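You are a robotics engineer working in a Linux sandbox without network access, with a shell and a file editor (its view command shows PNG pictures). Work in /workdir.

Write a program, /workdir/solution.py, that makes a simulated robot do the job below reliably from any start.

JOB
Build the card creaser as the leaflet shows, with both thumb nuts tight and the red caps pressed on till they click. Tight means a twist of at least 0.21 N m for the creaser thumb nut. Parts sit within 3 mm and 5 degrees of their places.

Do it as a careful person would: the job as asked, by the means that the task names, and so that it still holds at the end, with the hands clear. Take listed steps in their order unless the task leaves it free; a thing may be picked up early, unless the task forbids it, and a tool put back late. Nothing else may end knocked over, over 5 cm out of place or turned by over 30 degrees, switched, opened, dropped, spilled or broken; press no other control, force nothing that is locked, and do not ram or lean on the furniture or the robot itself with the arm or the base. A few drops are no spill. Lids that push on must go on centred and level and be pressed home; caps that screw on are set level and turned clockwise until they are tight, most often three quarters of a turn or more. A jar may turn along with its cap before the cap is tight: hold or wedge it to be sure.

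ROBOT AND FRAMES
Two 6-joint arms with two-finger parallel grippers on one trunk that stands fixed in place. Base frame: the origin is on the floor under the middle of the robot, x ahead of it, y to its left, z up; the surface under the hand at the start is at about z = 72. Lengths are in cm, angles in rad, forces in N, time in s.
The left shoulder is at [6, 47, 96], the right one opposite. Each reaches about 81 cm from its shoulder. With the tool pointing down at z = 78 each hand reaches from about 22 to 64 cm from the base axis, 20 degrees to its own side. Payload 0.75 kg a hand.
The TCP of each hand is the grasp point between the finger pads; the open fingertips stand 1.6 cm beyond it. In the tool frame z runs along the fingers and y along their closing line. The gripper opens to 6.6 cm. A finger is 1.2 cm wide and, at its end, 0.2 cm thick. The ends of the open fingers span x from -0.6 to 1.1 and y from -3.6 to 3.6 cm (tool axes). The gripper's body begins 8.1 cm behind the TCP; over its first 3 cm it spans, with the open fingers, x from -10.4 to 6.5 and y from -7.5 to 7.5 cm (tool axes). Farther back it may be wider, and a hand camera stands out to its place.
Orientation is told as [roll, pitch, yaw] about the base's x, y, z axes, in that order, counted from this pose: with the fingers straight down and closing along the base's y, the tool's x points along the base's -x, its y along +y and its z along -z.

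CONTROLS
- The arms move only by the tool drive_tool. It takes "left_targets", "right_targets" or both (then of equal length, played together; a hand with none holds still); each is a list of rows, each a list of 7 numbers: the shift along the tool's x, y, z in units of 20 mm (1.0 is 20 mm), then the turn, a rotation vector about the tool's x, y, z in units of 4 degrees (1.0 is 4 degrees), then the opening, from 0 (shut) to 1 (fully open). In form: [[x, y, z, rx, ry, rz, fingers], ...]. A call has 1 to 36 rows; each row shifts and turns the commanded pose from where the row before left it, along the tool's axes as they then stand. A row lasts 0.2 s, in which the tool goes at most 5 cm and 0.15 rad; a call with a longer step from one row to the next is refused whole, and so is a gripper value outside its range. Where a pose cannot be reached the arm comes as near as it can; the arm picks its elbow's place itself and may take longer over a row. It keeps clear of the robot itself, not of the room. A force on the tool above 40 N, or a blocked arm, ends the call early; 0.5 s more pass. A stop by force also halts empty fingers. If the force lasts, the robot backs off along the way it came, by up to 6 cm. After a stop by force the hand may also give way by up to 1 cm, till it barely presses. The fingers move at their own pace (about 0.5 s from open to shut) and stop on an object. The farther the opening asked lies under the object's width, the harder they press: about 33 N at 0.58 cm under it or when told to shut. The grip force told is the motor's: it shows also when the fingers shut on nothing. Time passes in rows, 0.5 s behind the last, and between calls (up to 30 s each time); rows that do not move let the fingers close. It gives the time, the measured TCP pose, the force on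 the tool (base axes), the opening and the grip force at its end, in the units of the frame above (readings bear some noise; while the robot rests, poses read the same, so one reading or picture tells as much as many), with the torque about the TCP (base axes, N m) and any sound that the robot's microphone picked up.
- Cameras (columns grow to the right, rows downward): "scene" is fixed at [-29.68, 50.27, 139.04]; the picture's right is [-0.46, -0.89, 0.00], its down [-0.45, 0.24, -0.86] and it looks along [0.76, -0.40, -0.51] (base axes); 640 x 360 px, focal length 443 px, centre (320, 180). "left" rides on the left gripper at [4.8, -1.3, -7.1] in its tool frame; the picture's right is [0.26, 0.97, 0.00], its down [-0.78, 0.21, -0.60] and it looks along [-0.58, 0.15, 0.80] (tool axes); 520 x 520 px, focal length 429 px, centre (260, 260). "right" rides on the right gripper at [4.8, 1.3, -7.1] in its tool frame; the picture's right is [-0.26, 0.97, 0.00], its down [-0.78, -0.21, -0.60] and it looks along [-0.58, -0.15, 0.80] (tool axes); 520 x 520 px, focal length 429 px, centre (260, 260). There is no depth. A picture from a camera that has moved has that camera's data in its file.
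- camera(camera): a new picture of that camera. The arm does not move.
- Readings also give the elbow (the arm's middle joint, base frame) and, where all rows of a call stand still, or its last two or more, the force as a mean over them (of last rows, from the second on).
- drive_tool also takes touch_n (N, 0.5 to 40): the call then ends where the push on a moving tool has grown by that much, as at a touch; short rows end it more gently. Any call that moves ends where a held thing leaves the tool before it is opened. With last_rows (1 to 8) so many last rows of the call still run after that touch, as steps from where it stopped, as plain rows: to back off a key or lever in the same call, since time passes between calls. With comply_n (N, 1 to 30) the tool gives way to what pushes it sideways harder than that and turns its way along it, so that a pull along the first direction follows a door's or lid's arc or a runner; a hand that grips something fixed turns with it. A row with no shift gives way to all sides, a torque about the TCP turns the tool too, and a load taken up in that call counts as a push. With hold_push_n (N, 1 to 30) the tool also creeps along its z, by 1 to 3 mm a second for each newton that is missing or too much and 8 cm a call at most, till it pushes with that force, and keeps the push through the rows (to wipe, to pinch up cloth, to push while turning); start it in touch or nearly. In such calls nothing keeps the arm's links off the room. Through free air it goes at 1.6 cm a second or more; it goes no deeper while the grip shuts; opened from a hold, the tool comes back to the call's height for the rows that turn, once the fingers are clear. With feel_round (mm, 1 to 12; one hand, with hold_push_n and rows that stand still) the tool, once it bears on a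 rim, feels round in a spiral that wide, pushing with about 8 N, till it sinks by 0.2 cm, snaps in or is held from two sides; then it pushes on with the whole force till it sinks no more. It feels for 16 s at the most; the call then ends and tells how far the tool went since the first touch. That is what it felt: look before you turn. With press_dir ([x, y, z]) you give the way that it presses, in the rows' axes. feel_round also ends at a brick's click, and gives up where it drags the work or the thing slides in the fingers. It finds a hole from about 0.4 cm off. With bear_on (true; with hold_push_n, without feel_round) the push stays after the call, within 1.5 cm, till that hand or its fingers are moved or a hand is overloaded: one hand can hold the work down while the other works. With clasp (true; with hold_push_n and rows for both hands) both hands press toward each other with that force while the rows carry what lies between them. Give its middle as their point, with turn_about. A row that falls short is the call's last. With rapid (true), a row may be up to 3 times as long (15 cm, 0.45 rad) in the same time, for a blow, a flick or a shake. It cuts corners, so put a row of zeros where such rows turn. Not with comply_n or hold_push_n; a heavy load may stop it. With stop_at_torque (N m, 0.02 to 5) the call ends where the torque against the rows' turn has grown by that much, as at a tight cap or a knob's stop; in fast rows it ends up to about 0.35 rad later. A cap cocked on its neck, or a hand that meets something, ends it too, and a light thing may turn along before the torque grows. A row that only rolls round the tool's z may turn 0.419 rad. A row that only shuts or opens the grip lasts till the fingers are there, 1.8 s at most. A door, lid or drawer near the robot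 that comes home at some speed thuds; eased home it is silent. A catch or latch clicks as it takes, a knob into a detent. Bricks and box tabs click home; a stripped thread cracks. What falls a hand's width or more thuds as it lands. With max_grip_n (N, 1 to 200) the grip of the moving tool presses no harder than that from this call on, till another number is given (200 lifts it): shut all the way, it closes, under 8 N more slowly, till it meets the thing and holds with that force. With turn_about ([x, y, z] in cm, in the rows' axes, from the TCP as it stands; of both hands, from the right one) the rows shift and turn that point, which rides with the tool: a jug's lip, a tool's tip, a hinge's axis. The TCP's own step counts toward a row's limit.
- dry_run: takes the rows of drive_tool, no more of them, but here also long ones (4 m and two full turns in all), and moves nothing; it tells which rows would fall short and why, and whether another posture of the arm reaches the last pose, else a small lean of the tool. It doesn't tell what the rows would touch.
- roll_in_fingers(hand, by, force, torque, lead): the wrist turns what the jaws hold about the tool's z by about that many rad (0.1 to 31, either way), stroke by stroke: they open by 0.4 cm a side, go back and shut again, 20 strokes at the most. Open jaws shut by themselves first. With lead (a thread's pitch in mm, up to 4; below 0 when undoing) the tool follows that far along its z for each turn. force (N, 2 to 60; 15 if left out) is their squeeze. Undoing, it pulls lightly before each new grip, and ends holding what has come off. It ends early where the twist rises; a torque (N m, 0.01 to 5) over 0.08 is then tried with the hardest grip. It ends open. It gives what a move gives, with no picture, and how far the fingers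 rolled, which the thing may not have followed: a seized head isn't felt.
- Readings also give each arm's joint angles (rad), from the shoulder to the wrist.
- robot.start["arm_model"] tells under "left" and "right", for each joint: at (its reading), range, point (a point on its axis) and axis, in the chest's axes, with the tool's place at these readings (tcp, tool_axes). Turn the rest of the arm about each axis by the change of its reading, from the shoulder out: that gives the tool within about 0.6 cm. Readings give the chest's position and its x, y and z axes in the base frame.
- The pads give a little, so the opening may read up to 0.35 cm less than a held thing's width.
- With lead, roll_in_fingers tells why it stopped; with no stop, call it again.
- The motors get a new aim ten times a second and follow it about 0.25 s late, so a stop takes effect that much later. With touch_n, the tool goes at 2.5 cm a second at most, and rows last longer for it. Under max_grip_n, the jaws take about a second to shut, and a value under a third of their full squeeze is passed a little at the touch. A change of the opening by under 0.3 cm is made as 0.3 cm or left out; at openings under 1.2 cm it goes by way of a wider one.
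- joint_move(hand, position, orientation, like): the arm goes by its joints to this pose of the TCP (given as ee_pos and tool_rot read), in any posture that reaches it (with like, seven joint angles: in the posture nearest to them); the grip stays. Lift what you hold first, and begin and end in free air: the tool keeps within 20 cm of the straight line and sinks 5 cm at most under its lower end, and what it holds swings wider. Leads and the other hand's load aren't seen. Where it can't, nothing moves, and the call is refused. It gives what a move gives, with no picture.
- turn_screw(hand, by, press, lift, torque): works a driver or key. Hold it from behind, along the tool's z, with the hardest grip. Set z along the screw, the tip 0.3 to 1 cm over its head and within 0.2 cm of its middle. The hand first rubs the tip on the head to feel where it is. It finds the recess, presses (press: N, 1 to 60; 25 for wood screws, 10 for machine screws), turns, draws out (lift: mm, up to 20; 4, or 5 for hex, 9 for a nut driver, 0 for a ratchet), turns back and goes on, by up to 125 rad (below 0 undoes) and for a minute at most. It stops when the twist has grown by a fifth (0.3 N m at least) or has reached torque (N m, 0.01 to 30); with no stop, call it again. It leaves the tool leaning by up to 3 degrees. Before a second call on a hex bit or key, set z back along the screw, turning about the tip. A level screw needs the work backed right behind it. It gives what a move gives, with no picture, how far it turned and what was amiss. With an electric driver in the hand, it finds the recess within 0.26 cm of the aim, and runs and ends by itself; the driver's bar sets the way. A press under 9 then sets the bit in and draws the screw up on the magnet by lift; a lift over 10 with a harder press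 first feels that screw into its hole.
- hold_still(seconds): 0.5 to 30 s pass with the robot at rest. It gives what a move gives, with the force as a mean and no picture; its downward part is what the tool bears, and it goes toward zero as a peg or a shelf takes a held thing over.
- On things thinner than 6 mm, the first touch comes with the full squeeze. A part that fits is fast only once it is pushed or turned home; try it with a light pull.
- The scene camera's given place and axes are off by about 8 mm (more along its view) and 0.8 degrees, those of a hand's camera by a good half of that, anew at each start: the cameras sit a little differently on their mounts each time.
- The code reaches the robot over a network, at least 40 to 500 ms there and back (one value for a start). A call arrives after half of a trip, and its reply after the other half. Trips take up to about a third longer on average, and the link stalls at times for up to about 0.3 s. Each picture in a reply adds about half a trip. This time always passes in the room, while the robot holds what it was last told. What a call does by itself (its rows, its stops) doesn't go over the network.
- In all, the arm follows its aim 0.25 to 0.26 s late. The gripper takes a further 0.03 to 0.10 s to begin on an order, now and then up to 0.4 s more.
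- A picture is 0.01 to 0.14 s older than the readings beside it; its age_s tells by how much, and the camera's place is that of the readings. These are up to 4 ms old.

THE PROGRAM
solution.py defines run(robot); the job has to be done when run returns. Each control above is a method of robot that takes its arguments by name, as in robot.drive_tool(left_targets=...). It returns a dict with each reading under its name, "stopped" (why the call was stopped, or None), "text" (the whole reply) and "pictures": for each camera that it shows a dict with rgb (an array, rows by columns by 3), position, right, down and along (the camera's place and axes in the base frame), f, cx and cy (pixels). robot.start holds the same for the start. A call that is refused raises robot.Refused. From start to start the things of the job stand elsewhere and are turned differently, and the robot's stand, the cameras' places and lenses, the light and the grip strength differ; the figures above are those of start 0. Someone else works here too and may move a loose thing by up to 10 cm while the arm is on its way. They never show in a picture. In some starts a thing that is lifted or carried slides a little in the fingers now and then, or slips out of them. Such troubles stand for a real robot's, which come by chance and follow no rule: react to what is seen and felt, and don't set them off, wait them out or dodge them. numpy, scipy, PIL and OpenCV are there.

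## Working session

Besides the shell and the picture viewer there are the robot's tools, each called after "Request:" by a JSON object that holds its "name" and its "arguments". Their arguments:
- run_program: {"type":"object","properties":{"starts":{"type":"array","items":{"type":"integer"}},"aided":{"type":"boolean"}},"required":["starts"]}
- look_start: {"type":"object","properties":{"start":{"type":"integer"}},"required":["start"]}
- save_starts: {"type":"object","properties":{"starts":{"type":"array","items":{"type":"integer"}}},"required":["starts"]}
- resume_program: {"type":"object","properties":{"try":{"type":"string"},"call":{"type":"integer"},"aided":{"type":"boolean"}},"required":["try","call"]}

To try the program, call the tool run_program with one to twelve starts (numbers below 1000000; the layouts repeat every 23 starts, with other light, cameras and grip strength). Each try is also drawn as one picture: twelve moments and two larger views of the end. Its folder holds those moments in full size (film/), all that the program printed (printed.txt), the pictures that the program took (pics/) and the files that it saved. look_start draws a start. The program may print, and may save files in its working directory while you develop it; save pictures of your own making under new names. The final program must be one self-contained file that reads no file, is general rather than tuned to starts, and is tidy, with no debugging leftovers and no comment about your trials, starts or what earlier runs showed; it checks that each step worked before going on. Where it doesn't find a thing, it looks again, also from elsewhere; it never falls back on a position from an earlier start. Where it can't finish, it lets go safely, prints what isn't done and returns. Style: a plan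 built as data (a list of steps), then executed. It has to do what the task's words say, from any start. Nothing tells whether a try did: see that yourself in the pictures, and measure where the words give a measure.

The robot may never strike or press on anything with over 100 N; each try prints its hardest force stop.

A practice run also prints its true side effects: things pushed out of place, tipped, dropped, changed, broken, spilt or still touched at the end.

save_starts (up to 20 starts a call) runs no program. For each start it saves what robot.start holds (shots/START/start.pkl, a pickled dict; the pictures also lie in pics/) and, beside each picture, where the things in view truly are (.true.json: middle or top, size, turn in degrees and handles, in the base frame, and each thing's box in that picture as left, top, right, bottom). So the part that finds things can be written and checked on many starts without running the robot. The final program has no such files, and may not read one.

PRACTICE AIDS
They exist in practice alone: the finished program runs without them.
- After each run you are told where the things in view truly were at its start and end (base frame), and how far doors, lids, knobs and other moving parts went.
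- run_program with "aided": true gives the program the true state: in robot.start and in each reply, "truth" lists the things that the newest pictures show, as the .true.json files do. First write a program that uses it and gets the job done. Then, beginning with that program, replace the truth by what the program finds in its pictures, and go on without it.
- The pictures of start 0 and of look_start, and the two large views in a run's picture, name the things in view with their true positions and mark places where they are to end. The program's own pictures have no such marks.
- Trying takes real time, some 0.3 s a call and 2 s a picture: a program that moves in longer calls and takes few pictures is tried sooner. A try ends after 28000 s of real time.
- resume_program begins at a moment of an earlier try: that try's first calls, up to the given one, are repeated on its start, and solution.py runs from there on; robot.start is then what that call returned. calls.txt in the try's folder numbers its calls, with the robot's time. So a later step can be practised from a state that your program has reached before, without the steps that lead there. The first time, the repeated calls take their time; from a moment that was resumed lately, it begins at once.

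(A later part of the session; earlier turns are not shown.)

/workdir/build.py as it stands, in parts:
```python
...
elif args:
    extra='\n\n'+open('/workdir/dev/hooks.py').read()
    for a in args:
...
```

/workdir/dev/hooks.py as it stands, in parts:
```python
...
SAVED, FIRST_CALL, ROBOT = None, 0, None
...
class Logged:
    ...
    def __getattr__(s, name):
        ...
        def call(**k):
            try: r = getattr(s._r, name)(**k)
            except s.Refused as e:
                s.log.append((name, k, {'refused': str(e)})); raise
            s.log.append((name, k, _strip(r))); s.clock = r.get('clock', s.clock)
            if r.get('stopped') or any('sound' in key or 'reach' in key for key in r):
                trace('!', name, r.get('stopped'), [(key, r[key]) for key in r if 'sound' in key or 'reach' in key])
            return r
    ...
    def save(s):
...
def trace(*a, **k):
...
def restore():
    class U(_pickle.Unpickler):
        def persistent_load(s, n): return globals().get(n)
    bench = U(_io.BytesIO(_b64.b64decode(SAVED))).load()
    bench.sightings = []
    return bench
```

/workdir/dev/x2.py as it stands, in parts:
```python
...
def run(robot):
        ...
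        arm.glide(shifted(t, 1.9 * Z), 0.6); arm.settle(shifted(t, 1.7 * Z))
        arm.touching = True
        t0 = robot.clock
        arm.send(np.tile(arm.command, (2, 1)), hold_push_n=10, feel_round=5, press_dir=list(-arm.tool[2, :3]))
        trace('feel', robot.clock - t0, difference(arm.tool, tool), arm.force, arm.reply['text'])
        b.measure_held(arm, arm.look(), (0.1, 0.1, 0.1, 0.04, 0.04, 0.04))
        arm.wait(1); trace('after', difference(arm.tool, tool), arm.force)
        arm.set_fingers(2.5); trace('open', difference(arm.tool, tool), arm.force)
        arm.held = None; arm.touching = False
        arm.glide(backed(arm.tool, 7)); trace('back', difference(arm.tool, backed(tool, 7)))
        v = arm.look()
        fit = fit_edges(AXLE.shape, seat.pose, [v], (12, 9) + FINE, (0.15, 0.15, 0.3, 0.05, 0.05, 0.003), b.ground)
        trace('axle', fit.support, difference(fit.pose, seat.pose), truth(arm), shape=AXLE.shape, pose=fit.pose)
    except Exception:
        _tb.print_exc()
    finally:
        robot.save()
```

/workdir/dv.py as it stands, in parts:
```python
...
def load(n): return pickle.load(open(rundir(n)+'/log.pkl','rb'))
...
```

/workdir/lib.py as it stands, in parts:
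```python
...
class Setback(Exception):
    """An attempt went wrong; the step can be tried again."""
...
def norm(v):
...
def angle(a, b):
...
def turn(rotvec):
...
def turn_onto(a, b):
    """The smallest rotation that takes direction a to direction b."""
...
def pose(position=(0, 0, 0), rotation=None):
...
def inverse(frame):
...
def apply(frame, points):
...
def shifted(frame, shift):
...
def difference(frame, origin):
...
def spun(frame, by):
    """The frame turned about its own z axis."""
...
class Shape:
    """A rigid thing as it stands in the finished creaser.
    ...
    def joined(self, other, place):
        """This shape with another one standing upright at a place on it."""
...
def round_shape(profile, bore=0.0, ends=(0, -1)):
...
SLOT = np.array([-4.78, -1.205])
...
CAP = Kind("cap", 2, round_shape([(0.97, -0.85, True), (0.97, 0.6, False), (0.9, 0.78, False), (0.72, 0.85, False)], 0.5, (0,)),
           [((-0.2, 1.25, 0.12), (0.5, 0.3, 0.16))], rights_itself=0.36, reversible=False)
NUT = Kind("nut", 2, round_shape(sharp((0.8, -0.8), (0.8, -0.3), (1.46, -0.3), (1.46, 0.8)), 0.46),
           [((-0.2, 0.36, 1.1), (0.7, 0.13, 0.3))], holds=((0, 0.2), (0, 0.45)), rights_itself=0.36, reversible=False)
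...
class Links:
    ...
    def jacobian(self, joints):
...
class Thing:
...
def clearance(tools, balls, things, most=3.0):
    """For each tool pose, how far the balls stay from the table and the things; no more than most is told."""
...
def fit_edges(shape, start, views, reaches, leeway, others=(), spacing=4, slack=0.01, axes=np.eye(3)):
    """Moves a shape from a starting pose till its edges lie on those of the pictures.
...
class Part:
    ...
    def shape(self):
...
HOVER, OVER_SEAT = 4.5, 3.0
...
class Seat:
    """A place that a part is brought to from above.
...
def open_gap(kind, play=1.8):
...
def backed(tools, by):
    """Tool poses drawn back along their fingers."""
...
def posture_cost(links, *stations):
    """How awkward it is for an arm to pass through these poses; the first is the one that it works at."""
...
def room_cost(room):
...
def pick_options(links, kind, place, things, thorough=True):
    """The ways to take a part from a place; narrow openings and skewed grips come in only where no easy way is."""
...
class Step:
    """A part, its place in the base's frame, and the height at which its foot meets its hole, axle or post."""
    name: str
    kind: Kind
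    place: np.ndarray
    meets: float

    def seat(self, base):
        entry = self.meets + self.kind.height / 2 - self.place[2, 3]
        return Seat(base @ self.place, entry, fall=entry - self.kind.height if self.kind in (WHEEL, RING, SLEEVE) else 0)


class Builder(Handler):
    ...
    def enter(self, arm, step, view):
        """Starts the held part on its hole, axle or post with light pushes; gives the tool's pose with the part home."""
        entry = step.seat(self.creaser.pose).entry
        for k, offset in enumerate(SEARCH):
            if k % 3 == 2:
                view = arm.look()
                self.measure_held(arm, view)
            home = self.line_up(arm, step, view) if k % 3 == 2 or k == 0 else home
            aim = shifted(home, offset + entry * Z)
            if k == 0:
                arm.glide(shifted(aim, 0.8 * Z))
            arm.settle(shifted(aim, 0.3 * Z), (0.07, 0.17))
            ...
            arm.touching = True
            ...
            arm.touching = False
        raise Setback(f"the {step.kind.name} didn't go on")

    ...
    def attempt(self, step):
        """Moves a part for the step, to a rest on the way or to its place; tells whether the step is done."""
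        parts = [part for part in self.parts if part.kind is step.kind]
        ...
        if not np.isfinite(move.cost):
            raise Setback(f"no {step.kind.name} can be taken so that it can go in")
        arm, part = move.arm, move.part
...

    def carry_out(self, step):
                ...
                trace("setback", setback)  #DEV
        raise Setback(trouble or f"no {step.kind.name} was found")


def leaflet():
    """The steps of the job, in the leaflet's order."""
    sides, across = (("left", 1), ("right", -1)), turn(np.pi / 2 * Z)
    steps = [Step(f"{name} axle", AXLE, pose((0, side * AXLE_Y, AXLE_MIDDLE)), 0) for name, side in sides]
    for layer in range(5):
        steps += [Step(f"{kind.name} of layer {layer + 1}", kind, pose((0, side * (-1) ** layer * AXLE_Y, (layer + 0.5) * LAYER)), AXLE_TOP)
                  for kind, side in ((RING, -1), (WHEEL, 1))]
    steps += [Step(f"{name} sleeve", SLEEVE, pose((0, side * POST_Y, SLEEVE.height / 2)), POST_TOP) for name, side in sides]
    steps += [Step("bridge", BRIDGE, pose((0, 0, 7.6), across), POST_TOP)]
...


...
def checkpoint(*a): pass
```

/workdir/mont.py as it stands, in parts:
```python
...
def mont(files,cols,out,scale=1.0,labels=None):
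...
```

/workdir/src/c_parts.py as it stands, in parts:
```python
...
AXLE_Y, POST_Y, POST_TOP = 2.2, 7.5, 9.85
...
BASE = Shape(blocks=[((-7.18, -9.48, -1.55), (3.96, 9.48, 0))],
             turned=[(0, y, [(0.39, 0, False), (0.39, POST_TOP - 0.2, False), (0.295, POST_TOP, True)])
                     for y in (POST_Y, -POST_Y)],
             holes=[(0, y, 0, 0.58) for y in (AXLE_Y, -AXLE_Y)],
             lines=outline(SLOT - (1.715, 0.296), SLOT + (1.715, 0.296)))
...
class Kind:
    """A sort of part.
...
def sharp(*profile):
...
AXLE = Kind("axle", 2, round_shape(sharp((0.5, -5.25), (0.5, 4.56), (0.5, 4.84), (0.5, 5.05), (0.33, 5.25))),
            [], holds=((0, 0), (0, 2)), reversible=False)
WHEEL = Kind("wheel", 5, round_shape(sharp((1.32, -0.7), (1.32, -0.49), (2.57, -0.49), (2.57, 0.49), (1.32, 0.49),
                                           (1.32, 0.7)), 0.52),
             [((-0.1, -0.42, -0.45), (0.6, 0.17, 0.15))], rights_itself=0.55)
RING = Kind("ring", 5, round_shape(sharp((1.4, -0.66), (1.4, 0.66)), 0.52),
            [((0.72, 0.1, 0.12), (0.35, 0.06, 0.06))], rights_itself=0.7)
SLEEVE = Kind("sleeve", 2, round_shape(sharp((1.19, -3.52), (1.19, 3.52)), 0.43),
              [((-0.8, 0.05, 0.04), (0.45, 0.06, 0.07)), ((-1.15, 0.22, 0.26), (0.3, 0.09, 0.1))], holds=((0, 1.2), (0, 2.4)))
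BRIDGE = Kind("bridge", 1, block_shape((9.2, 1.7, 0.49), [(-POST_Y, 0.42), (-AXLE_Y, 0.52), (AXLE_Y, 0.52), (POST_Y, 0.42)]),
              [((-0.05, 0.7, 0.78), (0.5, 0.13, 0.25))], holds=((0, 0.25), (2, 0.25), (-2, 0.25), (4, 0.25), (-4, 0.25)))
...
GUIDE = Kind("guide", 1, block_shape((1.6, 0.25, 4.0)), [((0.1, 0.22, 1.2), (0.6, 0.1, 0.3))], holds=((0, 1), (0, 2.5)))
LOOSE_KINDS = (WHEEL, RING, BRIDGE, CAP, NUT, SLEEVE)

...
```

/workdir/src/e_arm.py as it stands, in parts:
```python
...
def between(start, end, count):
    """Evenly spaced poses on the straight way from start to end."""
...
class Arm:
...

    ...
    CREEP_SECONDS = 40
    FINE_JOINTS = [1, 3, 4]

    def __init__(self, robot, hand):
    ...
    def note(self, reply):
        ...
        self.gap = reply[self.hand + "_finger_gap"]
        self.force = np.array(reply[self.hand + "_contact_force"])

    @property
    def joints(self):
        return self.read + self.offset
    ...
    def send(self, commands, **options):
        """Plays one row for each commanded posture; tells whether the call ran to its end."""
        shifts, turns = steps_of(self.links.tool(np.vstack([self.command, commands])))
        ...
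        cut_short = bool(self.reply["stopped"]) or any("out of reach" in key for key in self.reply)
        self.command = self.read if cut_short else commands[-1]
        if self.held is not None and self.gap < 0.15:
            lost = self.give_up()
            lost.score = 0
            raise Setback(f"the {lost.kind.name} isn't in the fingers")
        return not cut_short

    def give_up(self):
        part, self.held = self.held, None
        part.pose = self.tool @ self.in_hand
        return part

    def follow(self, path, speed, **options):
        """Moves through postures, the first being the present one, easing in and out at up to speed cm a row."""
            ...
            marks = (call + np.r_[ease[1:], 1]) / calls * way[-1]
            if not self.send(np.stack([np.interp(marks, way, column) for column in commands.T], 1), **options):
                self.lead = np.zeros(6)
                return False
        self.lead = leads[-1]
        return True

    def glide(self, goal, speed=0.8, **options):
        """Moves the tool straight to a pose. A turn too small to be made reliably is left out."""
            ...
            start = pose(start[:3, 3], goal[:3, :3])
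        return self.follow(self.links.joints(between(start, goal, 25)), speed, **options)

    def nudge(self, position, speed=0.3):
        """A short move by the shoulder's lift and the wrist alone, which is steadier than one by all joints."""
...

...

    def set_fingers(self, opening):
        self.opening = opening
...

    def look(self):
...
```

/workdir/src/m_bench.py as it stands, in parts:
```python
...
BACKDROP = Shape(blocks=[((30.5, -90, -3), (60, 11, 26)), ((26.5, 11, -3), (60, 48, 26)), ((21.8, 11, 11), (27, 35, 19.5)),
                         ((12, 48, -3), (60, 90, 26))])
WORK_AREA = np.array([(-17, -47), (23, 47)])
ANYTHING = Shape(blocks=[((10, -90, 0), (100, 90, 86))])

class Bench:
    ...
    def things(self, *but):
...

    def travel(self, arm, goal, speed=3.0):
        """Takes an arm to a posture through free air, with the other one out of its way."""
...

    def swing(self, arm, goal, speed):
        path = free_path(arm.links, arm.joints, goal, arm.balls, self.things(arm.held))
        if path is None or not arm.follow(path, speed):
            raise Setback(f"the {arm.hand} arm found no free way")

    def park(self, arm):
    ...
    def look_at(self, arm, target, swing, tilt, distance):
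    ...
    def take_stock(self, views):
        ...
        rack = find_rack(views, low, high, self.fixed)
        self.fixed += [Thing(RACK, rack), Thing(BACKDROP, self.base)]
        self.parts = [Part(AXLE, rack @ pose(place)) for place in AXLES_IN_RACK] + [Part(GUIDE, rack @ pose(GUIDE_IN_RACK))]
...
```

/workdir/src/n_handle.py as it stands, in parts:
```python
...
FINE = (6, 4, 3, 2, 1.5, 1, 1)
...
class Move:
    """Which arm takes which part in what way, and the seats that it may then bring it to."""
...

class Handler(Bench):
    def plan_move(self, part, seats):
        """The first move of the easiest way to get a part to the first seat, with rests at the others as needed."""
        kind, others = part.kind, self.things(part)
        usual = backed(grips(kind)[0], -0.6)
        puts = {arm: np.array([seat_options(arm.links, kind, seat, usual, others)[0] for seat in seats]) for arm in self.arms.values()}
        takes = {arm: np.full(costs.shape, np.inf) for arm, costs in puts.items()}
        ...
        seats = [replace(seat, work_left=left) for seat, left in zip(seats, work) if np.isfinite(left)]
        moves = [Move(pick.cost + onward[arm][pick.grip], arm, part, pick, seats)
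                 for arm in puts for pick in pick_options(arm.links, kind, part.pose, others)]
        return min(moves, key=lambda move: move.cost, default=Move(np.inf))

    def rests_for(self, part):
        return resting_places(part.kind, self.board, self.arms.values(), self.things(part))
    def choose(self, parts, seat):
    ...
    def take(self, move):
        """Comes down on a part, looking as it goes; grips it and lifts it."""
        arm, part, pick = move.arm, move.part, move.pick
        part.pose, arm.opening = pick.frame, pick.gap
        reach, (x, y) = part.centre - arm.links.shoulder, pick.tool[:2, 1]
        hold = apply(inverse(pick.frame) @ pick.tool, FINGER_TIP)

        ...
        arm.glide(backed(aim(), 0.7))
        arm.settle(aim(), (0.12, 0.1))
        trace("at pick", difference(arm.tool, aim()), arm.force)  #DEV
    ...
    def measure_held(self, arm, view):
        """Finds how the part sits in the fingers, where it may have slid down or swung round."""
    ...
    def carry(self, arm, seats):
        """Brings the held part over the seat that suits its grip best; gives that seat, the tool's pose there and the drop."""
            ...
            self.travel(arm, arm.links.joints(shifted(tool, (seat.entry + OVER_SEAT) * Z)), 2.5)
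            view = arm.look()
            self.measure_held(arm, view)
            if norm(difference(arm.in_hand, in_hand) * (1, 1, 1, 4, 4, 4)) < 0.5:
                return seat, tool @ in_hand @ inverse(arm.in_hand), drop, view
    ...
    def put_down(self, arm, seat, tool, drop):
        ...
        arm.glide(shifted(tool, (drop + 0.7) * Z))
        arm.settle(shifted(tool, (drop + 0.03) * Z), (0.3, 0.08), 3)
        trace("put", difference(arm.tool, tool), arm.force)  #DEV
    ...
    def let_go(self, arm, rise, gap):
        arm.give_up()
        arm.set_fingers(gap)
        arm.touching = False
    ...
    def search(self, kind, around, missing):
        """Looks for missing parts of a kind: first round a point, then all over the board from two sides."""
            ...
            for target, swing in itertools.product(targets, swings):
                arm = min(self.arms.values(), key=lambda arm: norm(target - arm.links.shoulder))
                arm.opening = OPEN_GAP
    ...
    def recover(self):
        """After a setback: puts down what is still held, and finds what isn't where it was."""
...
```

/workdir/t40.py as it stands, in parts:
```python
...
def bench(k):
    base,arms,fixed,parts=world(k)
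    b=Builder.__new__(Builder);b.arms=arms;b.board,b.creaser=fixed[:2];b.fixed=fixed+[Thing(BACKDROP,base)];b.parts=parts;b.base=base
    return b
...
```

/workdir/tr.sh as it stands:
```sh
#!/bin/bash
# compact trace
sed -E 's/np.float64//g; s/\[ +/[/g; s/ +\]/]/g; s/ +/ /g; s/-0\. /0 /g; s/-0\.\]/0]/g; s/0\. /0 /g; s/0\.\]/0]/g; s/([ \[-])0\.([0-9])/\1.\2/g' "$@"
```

```bash
cd /workdir
python3 - <<'E'
def sub(f,a,b):
    s=open(f).read();assert a in s,(f,a);open(f,'w').write(s.replace(a,b))
f='src/e_arm.py'
sub(f,'''    FINE_JOINTS = [1, 3, 4]
''','''    FINE_JOINTS = [1, 3, 4, 5]
    STIFFNESS = np.array([250, 250, 250, 75, 75, 30])
''')
sub(f,'''        """Plays one row for each commanded posture; tells whether the call ran to its end."""''','''        """Plays one row for each commanded posture."""''')
sub(f,'''        self.command = self.read if cut_short else commands[-1]
''','''        self.command, self.lead = (self.read, np.zeros(6)) if cut_short else (commands[-1], self.lead)
''')
sub(f,'''        return not cut_short
''','''        if cut_short and not options:
            raise Setback(f"the {self.hand} arm was stopped on its way")
''')
sub(f,'''            if not self.send(np.stack([np.interp(marks, way, column) for column in commands.T], 1), **options):
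                self.lead = np.zeros(6)
                return False
        self.lead = leads[-1]
        return True
''','''            self.send(np.stack([np.interp(marks, way, column) for column in commands.T], 1))
        self.lead = leads[-1]
''')
sub(f,'def follow(self, path, speed, **options):','def follow(self, path, speed):')
sub(f,'def glide(self, goal, speed=0.8, **options):','def glide(self, goal, speed=0.8):')
sub(f,'return self.follow(self.links.joints(between(start, goal, 25)), speed, **options)','self.follow(self.links.joints(between(start, goal, 25)), speed)')
s=open(f).read();a=s.index('    def nudge');b=s.index('    def set_fingers')
s=s[:a]+'''    def nudge(self, goal, speed=0.3):
        """A short move to a pose's place and heading by the shoulder's lift and the wrist, which is steadier than by all joints."""
        change, wanted = np.zeros(6), [0, 1, 2, 5]
        change[self.FINE_JOINTS] = np.linalg.solve(self.links.jacobian(self.joints)[np.ix_(wanted, self.FINE_JOINTS)],
                                                   difference(goal, self.tool)[wanted])
        self.follow(np.linspace(self.joints, self.joints + change, 8), speed)

    def settle(self, goal, sideways, upward, heading=0.03, tries=4):
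        """Brings the tool to a pose, to within so much."""
        for _ in range(tries):
            miss = difference(goal, self.tool)
            if norm(miss[:2]) > 0.4 or abs(miss[2]) > 1 or norm(miss[3:5]) > 0.025:
                self.glide(goal, 0.5)
            elif norm(miss[:2]) > sideways or abs(miss[2]) > upward or abs(miss[5]) > heading:
                self.nudge(goal)

    def press(self, newtons):
        """Leans straight down by so much more, each joint giving way under its own share of the load."""
        command = self.command - self.links.jacobian(self.joints)[2] * newtons / 100 / self.STIFFNESS
        self.send(np.vstack([np.linspace(self.command, command, int(abs(newtons) / 1.5) + 3)[1:], command]))

'''+s[b:]
open(f,'w').write(s)
f='src/m_bench.py'
sub(f,'''        if path is None or not arm.follow(path, speed):
            raise Setback(f"the {arm.hand} arm found no free way")
''','''        if path is None:
            raise Setback(f"the {arm.hand} arm found no free way")
        arm.follow(path, speed)
''')
sub(f,'ANYTHING = Shape','PLATFORM = Shape(blocks=[((-30, -90, 0), (19.2, 90, 81.7))])\nANYTHING = Shape')
sub(f,'Thing(BACKDROP, self.base)]','Thing(BACKDROP, self.base), Thing(PLATFORM, pose())]')
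f='src/n_handle.py'
sub(f,'arm.settle(aim(), (0.12, 0.1))','arm.settle(aim(), 0.12, 0.1)')
sub(f,'(0.3, 0.08), 3)','0.3, 0.08, tries=3)')
sub(f,'''        moves = [Move(pick.cost + onward[arm][pick.grip], arm, part, pick, seats)
''','''        moves = [Move(pick.cost + onward[arm][pick.grip] + self.misgiving(pick.tool), arm, part, pick, seats)
''')
sub(f,'''    def rests_for(''','''    def misgiving(self, tool):
        """What speaks against a grip because ones like it have led to setbacks."""
        return 0.7 * sum(norm(difference(tool, tried) * (1, 1, 1, 5, 5, 5)) < 2.5 for tried in self.tried) ** 2

    def rests_for(''')
sub(f,'''        part.pose, arm.opening = pick.frame, pick.gap
''','''        part.pose, arm.opening = pick.frame, pick.gap
        self.tried.append(pick.tool)
''')
sub(f,'''class Handler(Bench):
''','''class Handler(Bench):
    def __init__(self, robot):
        super().__init__(robot)
        self.tried = []

''')
sub(f,'''            view = arm.look()
            self.measure_held(arm, view)
            if norm(''','''            view = arm.look()
            self.measure_held(arm, view)
            if norm(''')
sub('src/c_parts.py','LOOSE_KINDS =','''PEG = Kind("axle tip", 2, round_shape([(0.5, -1.0, False), *sharp((0.5, 0.31), (0.5, 0.59), (0.5, 0.8), (0.33, 1.0))]), [],
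           holds=((0, 0),), reversible=False)
LOOSE_KINDS =''')
E
cat > src/p_build.py <<'E'


# ---------------------------------------------------------------- fitting parts

AXLE_MIDDLE, LAYER, ATTEMPTS = 3.9, 1.4, 8
AXLE_TOP = AXLE_MIDDLE + AXLE.height / 2
SEARCH = [0 * X] * 2 + [radius * turn(2.4 * k * Z) @ X for k, radius in enumerate(np.linspace(0.07, 0.22, 14))]


@dataclass(eq=False)
class Step:
    """A part, its place in the base's frame, and the height at which its foot meets its hole, axle or post."""
    name: str
    kind: Kind
    place: np.ndarray
    meets: float

    @property
    def side(self):
        return int(np.sign(self.place[1, 3]))

    def seat(self, base):
        entry = self.meets + self.kind.height / 2 - self.place[2, 3]
        return Seat(base @ self.place, entry, fall=entry - self.kind.height if self.kind in (WHEEL, RING, SLEEVE) else 0)


class Builder(Handler):
    """Puts the creaser together. leans tells for each side how far the loose axle's tip stands off its place."""

    def __init__(self, robot):
        super().__init__(robot)
        self.fitted, self.leans = [], {1: 0 * X, -1: 0 * X}

    def remodel(self):
        self.creaser.shape = BASE
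        for step in self.fitted:
            share = 1 if step.kind is AXLE else (step.meets == AXLE_TOP) * step.place[2, 3] / AXLE_TOP
            self.creaser.shape = self.creaser.shape.joined(step.kind.shape, shifted(step.place, share * self.leans.get(step.side, 0)))

    def sight_creaser(self, view):
        """The creaser's pose as an arm makes it out from where it is."""
        fit = fit_edges(self.creaser.shape, self.creaser.pose, [view], (10, 8) + FINE, (0.2, 0.2, 0.06, 0.003, 0.003, 0.01),
                        self.things(self.creaser, self.board))
        trace("creaser", fit.support, fit.count, difference(fit.pose, self.creaser.pose), shape=self.creaser.shape, pose=fit.pose)  #DEV
        return fit

    def sight_tip(self, side, view, base):
        start = base @ pose((0, side * AXLE_Y, AXLE_TOP - 1) + self.leans[side])
        fit = fit_edges(PEG.shape, start, [view], (12, 8) + FINE, (0.3, 0.3, 0.01, 0.02, 0.02, 0.02), [Thing(BASE, base)], spacing=3)
        if fit.count > 20 and fit.support > 0.5:
            self.leans[side] = apply(inverse(base), fit.pose[:3, 3]) * (1, 1, 0) - side * AXLE_Y * Y
        trace("tip", side, fit.support, fit.count, self.leans[side][:2], shape=PEG.shape, pose=fit.pose)  #DEV

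    def sight_tips(self, view):
        """Measures both axles' lean against the base and its posts; gives the base's pose."""
        base = fit_edges(BASE, self.creaser.pose, [view], (10, 8) + FINE, (0.2, 0.2, 0.06, 0.003, 0.003, 0.01),
                         self.things(self.creaser, self.board) + [Part(step.kind, self.creaser.pose @ step.place) for step in self.fitted]).pose
        for step in self.fitted:
            if step.kind is AXLE:
                self.sight_tip(step.side, view, base)
        self.remodel()
        return base

    def straighten_axles(self):
        """Pinches each leaning axle by its tip and stands it upright, so that the bridge's holes will find it."""
        middle, errors = apply(self.creaser.pose, (AXLE_TOP - 2) * Z), {1: 0 * X, -1: 0 * X}
        for _ in range(6):
            base = self.sight_tips(self.look_at(self.nearest_arm(middle), middle, 0, -10, 24))
            side = max(self.leans, key=lambda side: norm(self.leans[side]))
            if norm(self.leans[side]) < 0.12:
                return
            place = base @ pose((0, side * AXLE_Y, AXLE_TOP - 1) + self.leans[side])
            picks = [(pick, arm) for arm in self.arms.values() for pick in pick_options(arm.links, PEG, place, self.things(), False)]
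            if not picks:
                return
            pick, arm = min(picks, key=lambda option: option[0].cost)
            arm.opening = pick.gap
            self.travel(arm, arm.links.joints(backed(pick.tool, HOVER)), 2.0)
            arm.glide(pick.tool)
            arm.settle(pick.tool, 0.1, 0.2)
            arm.set_fingers(0)
            errors[side] = errors[side] + (0.7 * self.leans[side] if errors[side].any() else 1e-6)
            arm.settle(shifted(pick.tool, -base[:3, :3] @ (self.leans[side] + errors[side])), 0.04, 0.3)
            arm.set_fingers(pick.gap)
            arm.glide(backed(arm.tool, HOVER))
            self.leans[side] = 0 * X

    def clear_sight(self, arm, view):
        """The creaser's pose from the view, or from a little aside if the held part hides too much of it."""
        fit, here = self.sight_creaser(view), arm.tool
        asides = np.array([shifted(here, way * 4.5 * here[:3, 1] + 2 * Z) for way in (1, -1)])
        cost = posture_cost(arm.links, asides) + room_cost(clearance(asides, arm.balls, self.things(arm.held)) - 1)
        if fit.count < 150 and np.isfinite(cost.min()):
            arm.glide(asides[cost.argmin()])
            fit = self.sight_creaser(arm.look())
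            arm.glide(here)
        return fit.pose

    @staticmethod
    def line_up(arm, place):
        """The tool's pose with the held part in a place, turned about its axis as little as need be."""
        held = arm.tool @ arm.in_hand
        if arm.held.shape.turned:
            place = pose(place[:3, 3], turn_onto(held[:3, 2], place[:3, 2]) @ held[:3, :3])
        elif place[:3, 0] @ held[:3, 0] < 0:
            place = spun(place, np.pi)
        return place @ inverse(arm.in_hand)

    def enter(self, arm, step, seat):
        """Starts the held part on its hole, axle or post with light pushes; gives the tool's pose with the part home."""
        lean = self.creaser.pose[:3, :3] @ self.leans[step.side] if step.meets == AXLE_TOP else 0
        for k, offset in enumerate(SEARCH):
            if k % 4 == 3:
                self.measure_held(arm, arm.look())
            if k % 4 == 3 or k == 0:
                home = self.line_up(arm, seat.pose)
            aim = shifted(home, lean + offset + seat.entry * Z)
            if k == 0:
                arm.glide(shifted(aim, 0.8 * Z))
            arm.settle(shifted(aim, 0.3 * Z), 0.07, 0.17, 0.03 if step.kind.shape.turned else 0.007, 5)
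            above = difference(arm.tool, aim)  #DEV
            arm.touching = True
            arm.nudge(shifted(aim, -0.7 * Z), 0.2)
            trace("push", k, above[[0, 1, 2, 5]], difference(arm.tool, shifted(home, seat.entry * Z)), arm.force)  #DEV
            entered = arm.tool[2, 3] < aim[2, 3] - 0.35
            if not entered:
                arm.nudge(shifted(aim, 0.5 * Z))
            arm.touching = False
            if entered:
                return home
        raise Setback(f"the {step.kind.name} didn't go on")

    def lower(self, arm, goal):
        """Slides the held part down in stages, and stops where it sticks."""
        stage, stuck = 0.6 if arm.held.kind in (BRIDGE, GUIDE) else 2.2, 0
        while (height := arm.tool[2, 3] - goal[2, 3]) > 0.3:
            aim = shifted(goal, max(height - stage, 0) * Z)
            arm.glide(aim, 0.5)
            stuck = max(stuck + arm.tool[2, 3] - aim[2, 3] - 0.15, 0)
            trace("lowered", difference(arm.tool, goal), arm.force, stuck)  #DEV
            if stuck > 1:
                raise Setback(f"the {arm.held.kind.name} stuck on its way down")
        arm.settle(shifted(goal, (arm.tool - goal)[2, 3] * Z), 0.07, 0.3, tries=2)

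    def check(self, arm, step):
        view = arm.look()
        base = self.sight_creaser(view).pose
        fit = fit_edges(step.kind.shape, base @ step.place, [view], (8,) + FINE, (0.1, 0.1, 0.3, 0.03, 0.03, 0.03), [Thing(self.creaser.shape, base)])
        trace("check", fit.support, fit.count, difference(fit.pose, base @ step.place), shape=step.kind.shape, pose=fit.pose)  #DEV
        self.fitted.append(step)
        self.remodel()
        if step.kind in (AXLE, WHEEL, RING):
            self.sight_tip(step.side, view, base)
            self.remodel()

    def attempt(self, step):
        """Moves a part for the step, to a rest on the way or to its place; tells whether the step is done."""
        parts = [part for part in self.parts if part.kind is step.kind]
        if not parts:
            self.search(step.kind, self.creaser.pose[:3, 3], 1)
            return False
        if step.kind is BRIDGE:
            self.straighten_axles()
        move = self.choose(parts, step.seat(self.creaser.pose))
        trace("==", step.name, move.cost, move.arm and move.arm.hand, move.pick and np.degrees(angle(move.pick.tool[:3, 2], -Z)), len(move.seats or ()))  #DEV
        if not np.isfinite(move.cost):
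            raise Setback(f"no {step.kind.name} can be taken so that it can go in")
        arm, part = move.arm, move.part
        self.take(move)
        seat, tool, drop, view = self.carry(arm, move.seats)
        if not seat.entry:
            self.put_down(arm, seat, tool, drop)
            return False
        seat = step.seat(self.clear_sight(arm, view))
        try:
            home = self.enter(arm, step, seat)
            self.lower(arm, shifted(home, drop * Z))
        except Setback:
            arm.touching = True
            arm.glide(shifted(arm.tool, (tool[2, 3] + seat.entry + OVER_SEAT - arm.tool[2, 3]) * Z), 0.5)
            raise
        self.let_go(arm, home[2, 3] + max(seat.entry + 2.5, 6) - arm.tool[2, 3], open_gap(part.kind, 0.8))
        self.parts.remove(part)
        self.check(arm, step)
        return True

    def carry_out(self, step):
        trouble, self.tried = None, []
        for _ in range(ATTEMPTS):
            try:
                self.recover()
                if self.attempt(step):
                    return
            except Setback as setback:
                trouble = setback
                trace("setback", setback)  #DEV
        raise Setback(trouble or f"no {step.kind.name} was found")


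def leaflet():
    """The steps of the job, in the leaflet's order."""
    sides, across = (("left", 1), ("right", -1)), turn(np.pi / 2 * Z)
    steps = [Step(f"{name} axle", AXLE, pose((0, side * AXLE_Y, AXLE_MIDDLE)), 0) for name, side in sides]
    for layer in range(5):
        steps += [Step(f"{kind.name} of layer {layer + 1}", kind, pose((0, side * (-1) ** layer * AXLE_Y, (layer + 0.5) * LAYER)), AXLE_TOP)
                  for kind, side in ((RING, -1), (WHEEL, 1))]
    steps += [Step(f"{name} sleeve", SLEEVE, pose((0, side * POST_Y, SLEEVE.height / 2)), POST_TOP) for name, side in sides]
    steps += [Step("bridge", BRIDGE, pose((0, 0, 7.6), across), POST_TOP)]
    return steps
E
python3 - <<'E'
def sub(f,a,b):
    s=open(f).read();assert a in s,(f,a);open(f,'w').write(s.replace(a,b))
sub('src/n_handle.py','arm = min(self.arms.values(), key=lambda arm: norm(target - arm.links.shoulder))','arm = self.nearest_arm(target)')
sub('src/m_bench.py','    def travel(','''    def nearest_arm(self, point):
        return min(self.arms.values(), key=lambda arm: norm(point - arm.links.shoulder))

    def travel(''')
sub('dev/hooks.py',"    bench.sightings = []\n","""    bench.sightings = []
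    if not hasattr(bench, 'fitted'):
        bench.tried, bench.fitted, bench.leans = [], leaflet()[:bench.done], {1: 0 * X, -1: 0 * X}
        bench.fixed.append(Thing(PLATFORM, pose())); bench.remodel()
""")
sub('dev/hooks.py',"[(key, r[key]) for key in r if 'sound' in key or 'reach' in key])","[str(r[key])[:70] for key in r if 'sound' in key or 'reach' in key])")
sub('t40.py','[Thing(BACKDROP,base)];','[Thing(BACKDROP,base),Thing(PLATFORM,pose())];b.tried=[];')
E
python3 build.py dev x5 ck=028_start9:14
```

```text
/workdir/runs/028_start9/ck_14_544.pkl
```

Request:
{"name": "resume_program", "arguments": {"try": "028_start9", "call": 544, "aided": true}}

```text
start 9: the program ran to its end; ended at 1916 s after 252 calls; force stops 0; side effects: none; picture: runs/032_start9/film.png
truly, at the start (base frame, cm): steel axle middle [51.0, -26.5, 79.0], turned -90.0 degrees; steel axle middle [51.0, -32.5, 79.0], turned -90.0 degrees; creasing wheel middle [30.3, 18.9, 73.9], turned -1.0 degrees; spacer ring middle [30.4, 2.6, 73.9], turned -100.0 degrees; creasing wheel middle [28.5, -4.0, 73.9], turned 85.0 degrees; spacer ring middle [56.4, 10.2, 73.9], turned -163.0 degrees; creasing wheel middle [43.2, 6.4, 73.9], turned -170.0 degrees; spacer ring middle [42.8, 16.6, 73.9], turned 118.0 degrees; creasing wheel middle [41.1, 22.7, 73.9], turned 8.0 degrees; spacer ring middle [56.8, 23.5, 73.9], turned -169.0 degrees; creasing wheel middle [50.2, 21.0, 73.9], turned 111.0 degrees; spacer ring middle [56.8, -3.9, 73.9], turned 160.0 degrees; post sleeve middle [30.0, -12.5, 76.8], turned 82.0 degrees; post sleeve middle [61.4, -10.1, 73.1], turned -86.0 degrees; bridge plate middle [51.5, -9.0, 73.7], turned -90.0 degrees; feed guide middle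 [51.0, -39.0, 77.8], turned -90.0 degrees
truly, at the end (base frame, cm): steel axle middle [40.4, -10.2, 78.9], turned -54.0 degrees; steel axle middle [40.4, -5.8, 78.9], turned -33.0 degrees; creasing wheel middle [40.4, -5.8, 78.5], turned 156.0 degrees; creasing wheel middle [40.4, -5.8, 75.7], turned 118.0 degrees; spacer ring middle [40.4, -5.8, 79.9], turned 173.0 degrees; creasing wheel middle [40.4, -10.2, 79.9], turned -139.0 degrees; spacer ring middle [40.4, -5.8, 77.1], turned 126.0 degrees; creasing wheel middle [40.4, -10.2, 77.1], turned 99.0 degrees; spacer ring middle [40.4, -10.2, 81.3], turned -62.0 degrees; creasing wheel middle [40.4, -5.8, 81.3], turned 113.0 degrees; spacer ring middle [40.4, -10.2, 78.5], turned -154.0 degrees; post sleeve middle [40.3, -0.5, 78.6], turned 97.0 degrees; post sleeve middle [40.4, -15.5, 78.6], turned 158.0 degrees; bridge plate middle [40.4, -8.0, 82.6], turned -90.0 degrees; feed guide middle [51.0, -39.0, 77.8], turned -90.0 degrees; creaser thumb nut middle [29.8, -19.8, 74.0], turned 162.0 degrees
```

```bash
cd /workdir && ./tr.sh runs/032*/trace.txt | cut -c1-150; ls runs/032*/ | grep ck
```

```text
547 1355s tip 1 .60 82 [.22 -.46]
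547 1355s tip -1 .61 82 [.21 -.07]
560 1384s tip 1 .61 79 [.05 .19]
560 1384s tip -1 .62 82 [.22 -.07]
573 1411s tip 1 .59 80 [.05 .17]
573 1411s tip -1 .61 82 [.16 -.03]
589 1445s tip 1 .60 79 [-.24 -.04]
589 1445s tip -1 .66 82 [.17 -.02]
602 1474s tip 1 .62 79 [.03 .04]
602 1474s tip -1 .63 82 [.16 -.03]
615 1502s tip 1 .59 80 [.03 .06]
615 1502s tip -1 .60 82 [-.02 -.02]
615 1502s == bridge .77 right 19.93 1
618 1508s examine bridge 1.03 [-.04 -.05 .04 0 .01 0]
621 1512s examine bridge .97 [.01 .04 -.03 0 0 0]
626 1526s at pick [0 -.05 -.06 0 0 0] [2.9 1.5 -2.6]
627 1527s gripped 3.35 30.60 [-.02 .04 -.01 0 0 0]
630 1532s held 3.35 .89 389 [.15 0 -.01 0 0 0]
630 1532s seat .24 2.74 .00 .00 20.08
633 1538s held 3.35 .88 391 [0 0 -.01 0 0 0]
633 1538s creaser .91 57 [.01 .04 .01 0 0 0]
636 1544s creaser .10 289 [-.24 -.2 -.01 0 0 0]
641 1560s push 0 [-.07 0 .17 0] [-.1 .06 .03 -.01 .01 .01] [-4.3 -4.6 8.3]
648 1577s push 1 [-.03 .02 .28 .01] [.12 .06 -.32 -.01 0 0] [-2. -2.5 3.8]
653 1592s push 2 [0 .04 .24 0] [.32 .17 -.46 0 -.01 0] [-.5 -.5 2.6]
654 1593s lowered [.35 .16 2.27 .01 -.02 -.01] [2.6 2.2 6.7] .44
655 1596s lowered [.13 .12 2.16 .01 -.01 0] [1.4 .6 9.3] .78
656 1597s lowered [.16 .07 1.97 .01 0 0] [.6 -.3 12.3] 1.04
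657 1602s setback the bridge stuck on its way down
657 1602s seat 1.00 .00 0 .00 20.11
660 1609s held 3.35 .91 395 [-.02 0 -.04 .04 .21 .01]
660 1609s seat .86 .00 0 .50 32.20
663 1615s held 3.35 .90 395 [-.01 0 .02 0 0 0]
667 1626s put [-.13 .08 .47 .01 .01 0] [2.3 2.5 -5.9]
672 1636s tip 1 .58 79 [.02 .03]
672 1636s tip -1 .68 82 [-.18 -.1]
681 1655s tip 1 .49 79 [.02 .03]
681 1655s tip -1 .62 82 [.14 .02]
694 1682s tip 1 .49 80 [.02 .03]
694 1682s tip -1 .61 82 [.02 -.07]
694 1682s == bridge .89 right 20.00 1
697 1688s examine bridge 1.01 [.05 .05 .1 -.04 -.04 0]
700 1692s examine bridge .94 [.01 -.01 .05 0 0 0]
705 1707s at pick [.09 -.05 .03 0 0 0] [.4 1.2 1.3]
706 1708s gripped 3.35 29.90 [.08 -.05 .02 0 0 -.01]
709 1714s held 3.35 .90 388 [.05 -.1 -.02 -.04 0 .02]
709 1714s seat .21 2.74 .00 .00 19.63
712 1722s held 3.35 .88 387 [.01 0 0 0 0 0]
712 1722s creaser .93 51 [-.06 .02 .01 0 0 .01]
715 1728s creaser .07 252 [-.09 .04 0 0 0 0]
722 1747s push 0 [.02 -.07 .24 0] [.21 -.03 -.36 .01 0 -.01] [-2.9 -4.3 4.]
723 1749s lowered [.28 -.06 2.27 .01 0 -.01] [-2.3 -7.1 13.6] .34
724 1751s lowered [.28 -.05 2.26 .01 -.01 -.01] [-4.1 -7.7 16.8] .78
725 1753s lowered [.29 -.05 2.25 .01 -.01 -.01] [-6.1 -11. 19.7] 1.22
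726 1758s setback the bridge stuck on its way down
726 1758s seat .82 .00 0 .00 19.63
729 1764s held 3.35 .88 388 [-.01 .01 -.03 0 -.06 .01]
733 1773s put [-.09 .16 .12 .01 0 0] [-1.4 -1.9 5.4]
738 1782s tip 1 .62 79 [0 .03]
738 1782s tip -1 .58 82 [0 -.02]
738 1782s == bridge .52 right .00 1
741 1788s examine bridge 1.02 [-.03 .07 .1 0 -.04 0]
744 1793s examine bridge .96 [.01 .03 .01 0 0 0]
747 1800s at pick [.03 .03 -.04 0 .01 -.01] [-1.2 -3.8 -.2]
748 1802s gripped 3.35 30.70 [.03 .03 -.04 0 .01 -.01]
751 1807s held 3.35 .87 388 [.07 -.02 .01 -.04 0 0]
751 1807s seat .37 2.74 .00 .00 .36
754 1814s held 3.35 .86 378 [-.01 0 .28 0 0 0]
754 1814s creaser .89 44 [-.08 .09 .02 0 0 .01]
757 1820s creaser .09 427 [-.14 .01 -.02 0 0 0]
764 1840s push 0 [.02 -.01 .21 0] [.12 .03 -.32 -.01 0 0] [-1.7 -1.6 -.5]
771 1860s push 1 [0 .16 .1 .01] [.14 .24 .04 0 -.01 .01] [-.8 -.4 9.4]
776 1873s push 2 [.04 .05 .35 0] [.26 .18 .04 -.01 -.01 0] [-5.3 -4.9 6.1]
779 1878s held 3.35 .87 379 [0 0 -.01 0 -.01 0]
781 1886s push 3 [-.03 -.02 .29 0] [-.03 .15 .05 0 0 0] [-5.7 -6.7 2.8]
786 1899s push 4 [.05 -.03 .27 0] [.06 -.05 -.62 -.01 0 .01] [-1.9 -1.6 0]
787 1901s lowered [.09 .05 1.6 0 0 0] [1.6 1.1 -.3] 0
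788 1902s lowered [.09 .06 1.07 0 0 0] [2. .9 .4] 0
789 1904s lowered [.07 -.01 .55 0 0 0] [1.8 .4 1.3] 0
790 1906s lowered [.05 -.09 .14 0 -.01 0] [1.6 1.4 2.2] 0
796 1915s creaser .37 618 [-.07 .02 .06 0 0 .01]
796 1915s check .96 305 [-.07 -.08 .09 0 .02 0]
ck_14_544.pkl
ck_15_796.pkl
```

```bash
cd /workdir && python3 - <<'E'
def sub(f,a,b):
    s=open(f).read();assert a in s,(f,a);open(f,'w').write(s.replace(a,b))
f='src/e_arm.py'
sub(f,'''        self.force = np.array(reply[self.hand + "_contact_force"])
''','''        self.force = np.array(reply[self.hand + "_contact_force"])
        if self.held is not None:
            self.held.pose = self.tool @ self.in_hand
''')
sub(f,'''            lost = self.give_up()
            lost.score = 0
''','''            lost, self.held = self.held, None
            lost.score = 0
''')
sub(f,'''
    def give_up(self):
        part, self.held = self.held, None
        part.pose = self.tool @ self.in_hand
        return part
''','')
sub('src/n_handle.py','        arm.give_up()\n','        arm.held = None\n')
f='src/p_build.py'
sub(f,'entered = arm.tool[2, 3] < aim[2, 3] - 0.35','entered = arm.tool[2, 3] < aim[2, 3] - (0.48 if step.kind is BRIDGE else 0.35)')
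sub(f,'''    return steps
''','''    steps += [Step(f"{name} nut", NUT, pose((0, side * POST_Y, 8.9)), POST_TOP) for name, side in sides]
    steps += [Step(f"{name} cap", CAP, pose((0, side * AXLE_Y, 8.95)), AXLE_TOP) for name, side in sides]
    return steps + [Step("feed guide", GUIDE, pose((*SLOT, 2.65)), 0)]
''')
E
cat > dev/x9.py <<'E'
def truth_of(name, near):
    tr = [l[2] for l in ROBOT.log if l[2].get('truth')][-1]['truth']
    tr = tr.get('things', []) if isinstance(tr, dict) else tr
    return [(t['centre'], t['yaw'], t['tilt']) for t in tr if name in t['name'] and norm(np.array(t['centre']) - near) < 4]
def state(tag, arm, home):
    r = arm.reply
    trace(tag, difference(arm.tool, home), arm.force, np.array(r[arm.hand + '_torque']), arm.gap)
def run(robot):
    robot = Logged(robot)
    try:
        b = restore()
        step = leaflet()[16]
        move = b.choose([p for p in b.parts if p.kind is step.kind], step.seat(b.creaser.pose)); arm = move.arm
        trace('==', move.cost, arm.hand, np.degrees(angle(move.pick.tool[:3, 2], -Z)))
        b.take(move)
        seat, tool, drop, view = b.carry(arm, move.seats)
        seat = step.seat(b.clear_sight(arm, view))
        home = b.line_up(arm, seat.pose); aim = shifted(home, seat.entry * Z)
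        arm.glide(shifted(aim, 0.8 * Z)); arm.settle(shifted(aim, 0.3 * Z), 0.05, 0.17)
        b.home, b.seat = home, seat
        checkpoint(b, 'over')
        arm.touching = True
        for d in (0.2, 0.7, 1.2):
            arm.nudge(shifted(aim, -d * Z), 0.2); state('push', arm, home)
        arm.look(); trace(truth_of('nut', seat.pose[:3, 3]))
        checkpoint(b, 'on')
        for k in range(3):
            r = robot.roll_in_fingers(hand=arm.hand, by=6.28, force=15, torque=0.25, lead=1.25)
            arm.held = None; arm.note(r); state('roll', arm, home); print(r['text'][:420])
            arm.look(); trace(truth_of('nut', seat.pose[:3, 3]))
    except Exception:
        _tb.print_exc(limit=-3)
    finally:
        robot.save()
E
python3 build.py dev x9 ck=032_start9:15
```

```text
/workdir/runs/032_start9/ck_15_796.pkl
```

Request:
{"name": "resume_program", "arguments": {"try": "032_start9", "call": 796, "aided": true}}

```text
start 9: the program ran to its end; ended at 2137 s after 35 calls; force stops 0; side effects: none; picture: runs/033_start9/film.png
truly, at the start (base frame, cm): steel axle middle [51.0, -26.5, 79.0], turned -90.0 degrees; steel axle middle [51.0, -32.5, 79.0], turned -90.0 degrees; creasing wheel middle [30.3, 18.9, 73.9], turned -1.0 degrees; spacer ring middle [30.4, 2.6, 73.9], turned -100.0 degrees; creasing wheel middle [28.5, -4.0, 73.9], turned 85.0 degrees; spacer ring middle [56.4, 10.2, 73.9], turned -163.0 degrees; creasing wheel middle [43.2, 6.4, 73.9], turned -170.0 degrees; spacer ring middle [42.8, 16.6, 73.9], turned 118.0 degrees; creasing wheel middle [41.1, 22.7, 73.9], turned 8.0 degrees; spacer ring middle [56.8, 23.5, 73.9], turned -169.0 degrees; creasing wheel middle [50.2, 21.0, 73.9], turned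 111.0 degrees; spacer ring middle [56.8, -3.9, 73.9], turned 160.0 degrees; post sleeve middle [30.0, -12.5, 76.8], turned 82.0 degrees; post sleeve middle [61.4, -10.1, 73.1], turned -86.0 degrees; bridge plate middle [51.5, -9.0, 73.7], turned -90.0 degrees; feed guide middle [51.0, -39.0, 77.8], turned -90.0 degrees
truly, at the end (base frame, cm): steel axle middle [40.4, -10.2, 78.9], turned -55.0 degrees; creasing wheel middle [40.4, -5.9, 78.5], turned 156.0 degrees; creasing wheel middle [40.4, -5.8, 75.7], turned 118.0 degrees; creasing wheel middle [40.5, -10.2, 79.9], turned -137.0 degrees; creasing wheel middle [40.4, -10.2, 77.1], turned 100.0 degrees; spacer ring middle [40.4, -10.2, 81.3], turned -60.0 degrees; creasing wheel middle [40.4, -5.8, 81.3], turned 113.0 degrees; post sleeve middle [40.4, -0.5, 78.6], turned 97.0 degrees; post sleeve middle [40.5, -15.5, 78.6], turned 158.0 degrees; bridge plate middle [40.4, -8.1, 82.6], turned -90.0 degrees; feed guide middle [51.0, -39.0, 77.8], turned -90.0 degrees; creaser thumb nut middle [40.4, -15.5, 84.4], turned -80.0 degrees; creaser thumb nut middle [32.3, -44.4, 74.0], turned -40.0 degrees; axle cap middle [45.2, -28.1, 74.1], turned -51.0 degrees; creaser base middle [38.8, -8.0, 79.0], turned -90.0 degrees; plywood fitting board middle [42.5, -8.0, 72.6], turned -90.0 degrees
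clock: 2002.8
left_ee_pos: [27.12, 43.13, 103.67]
left_tool_rot: [-0.124, 0.021, -0.133]
left_contact_force: [0.0, -0.2, 0.0]
left_mean force: [0.04, 0.04, 0.07]
left_torque: [0.04, -0.03, 0.0]
left_finger_gap: 5.92
left_finger_force: 0.2
left_joint angles: [0.068, -0.463, 0.0, 2.1, 0.122, 1.532, -0.072]
left_elbow: [-2.0, 47.5, 125.49]
right_ee_pos: [40.58, -15.83, 86.07]
right_tool_rot: [0.021, -0.002, -1.538]
righ
clock: 2071.5
left_ee_pos: [27.12, 43.13, 103.67]
left_tool_rot: [-0.124, 0.021, -0.133]
left_contact_force: [0.0, -0.5, 0.2]
left_mean force: [0.07, -0.09, -0.18]
left_torque: [-0.02, 0.02, -0.01]
left_finger_gap: 5.92
left_finger_force: 0.0
left_joint angles: [0.068, -0.463, 0.0, 2.1, 0.122, 1.532, -0.072]
left_elbow: [-2.0, 47.5, 125.49]
right_ee_pos: [41.31, -14.71, 84.67]
right_tool_rot: [0.014, 0.056, -2.307]
r
clock: 2134.9
left_ee_pos: [27.12, 43.13, 103.67]
left_tool_rot: [-0.124, 0.021, -0.133]
left_contact_force: [0.8, 0.0, 0.4]
left_mean force: [-0.2, -0.01, 0.02]
left_torque: [0.05, -0.02, 0.01]
left_finger_gap: 5.92
left_finger_force: 0.0
left_joint angles: [0.068, -0.463, 0.0, 2.1, 0.122, 1.532, -0.072]
left_elbow: [-2.0, 47.5, 125.49]
right_ee_pos: [41.11, -15.25, 84.78]
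right_tool_rot: [-0.003, -0.056, 0.132]
rig
```

```bash
cd /workdir && ./tr.sh runs/033*/trace.txt | cut -c1-150; ls runs/033*/ | grep ck
```

```text
796 0s == .26 right 1.18
799 1922s examine nut .86 [.02 .16 -.06 0 .01 0]
802 1929s rethink .92 [-.03 -.01 .07 0 0 0]
805 1937s examine nut .80 [-.04 -.05 .12 .01 0 0]
808 1945s at pick [-.01 .03 -.06 .01 0 0] [-.1 .9 -.2]
809 1946s gripped 2.84 29.80 [-.01 .03 -.06 .01 0 0]
812 1952s held 2.84 .63 151 [.05 .04 -.08 -.03 0 0]
812 1952s seat .85 1.75 .00 .00 2.16
815 1958s held 2.84 .65 147 [-.03 0 .06 .03 .02 0]
815 1958s creaser .76 376 [-.06 .07 .03 0 -.01 0]
818 1965s push [.04 -.05 1.56 -.01 .01 0] [.2 .2 2.3] [-.05 .09 .03] 2.84
819 1967s push [.05 -.07 1.01 -.01 .01 0] [.4 .6 .9] [-.08 .04 .02] 2.84
820 1970s push [.1 -.1 .72 -.01 .01 0] [0 -1.9 6.7] [-.14 .03 -.03] 2.84
822 1971s [([40.5, -15.5, 84.7], -168.0, 0)]
823 2003s roll [.12 -.96 1.11 .03 .08 -3.13] [4.1 3.1 -.8] [-.05 .1 -.05] 6.55
825 2004s [([40.5, -15.5, 84.5], -165.0, 0)]
826 2072s roll [.9 .13 -.29 -.04 -.1 2.38] [1.8 2.7 2.] [.07 0 .05] 6.55
828 2073s [([40.4, -15.5, 84.5], 12.0, 0)]
829 2135s ! roll_in_fingers the twist at the wrist rose to the torque asked for []
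829 2135s roll [.67 -.41 -.2 .03 .03 -1.45] [-1.5 -1.2 -.3] [.1 -.07 -.03] 6.57
831 2136s [([40.4, -15.5, 84.4], -80.0, 0)]
ck_on_822.pkl
ck_over_817.pkl
```

```bash
cd /workdir && python3 - <<'E'
from tv import *
L,_=load('033_start9')
for n,k,r in L:
    if n=='roll_in_fingers': print({a:b for a,b in r.items() if not a.startswith(('left','right_j','right_e','chest','text','truth','pictures'))})
import cv2,glob
from mont import mont
f=sorted(glob.glob(f'/workdir/runs/033_start9/pics/*.png'),key=lambda f:int(f.split('/')[-1].split('_')[0]))
mont(f[-6:],3,'/workdir/v/a.png',0.8)
E
```

```text
{'stopped': None, 'clock': 2002.8, 'right_tool_rot': [0.021, -0.002, -1.538], 'right_contact_force': [4.1, 3.1, -0.8], 'right_mean force': [4.4, 4.55, -0.62], 'right_torque': [-0.05, 0.1, -0.05], 'right_finger_gap': 6.55, 'right_finger_force': 0.0, 'fingers rolled': 6.283, 'strokes': 3}
{'stopped': None, 'clock': 2071.5, 'right_tool_rot': [0.014, 0.056, -2.307], 'right_contact_force': [1.8, 2.7, 2.0], 'right_mean force': [2.2, 2.17, 1.09], 'right_torque': [0.07, 0.0, 0.05], 'right_finger_gap': 6.55, 'right_finger_force': 0.0, 'fingers rolled': 3.037, 'strokes': 4}
{'stopped': 'the twist at the wrist rose to the torque asked for', 'clock': 2134.9, 'right_tool_rot': [-0.003, -0.056, 0.132], 'right_contact_force': [-1.5, -1.2, -0.3], 'right_mean force': [-0.96, -1.03, -0.51], 'right_torque': [0.1, -0.07, -0.03], 'right_finger_gap': 6.57, 'right_finger_force': 0.0, 'fingers rolled': 1.553, 'strokes': 2}
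```

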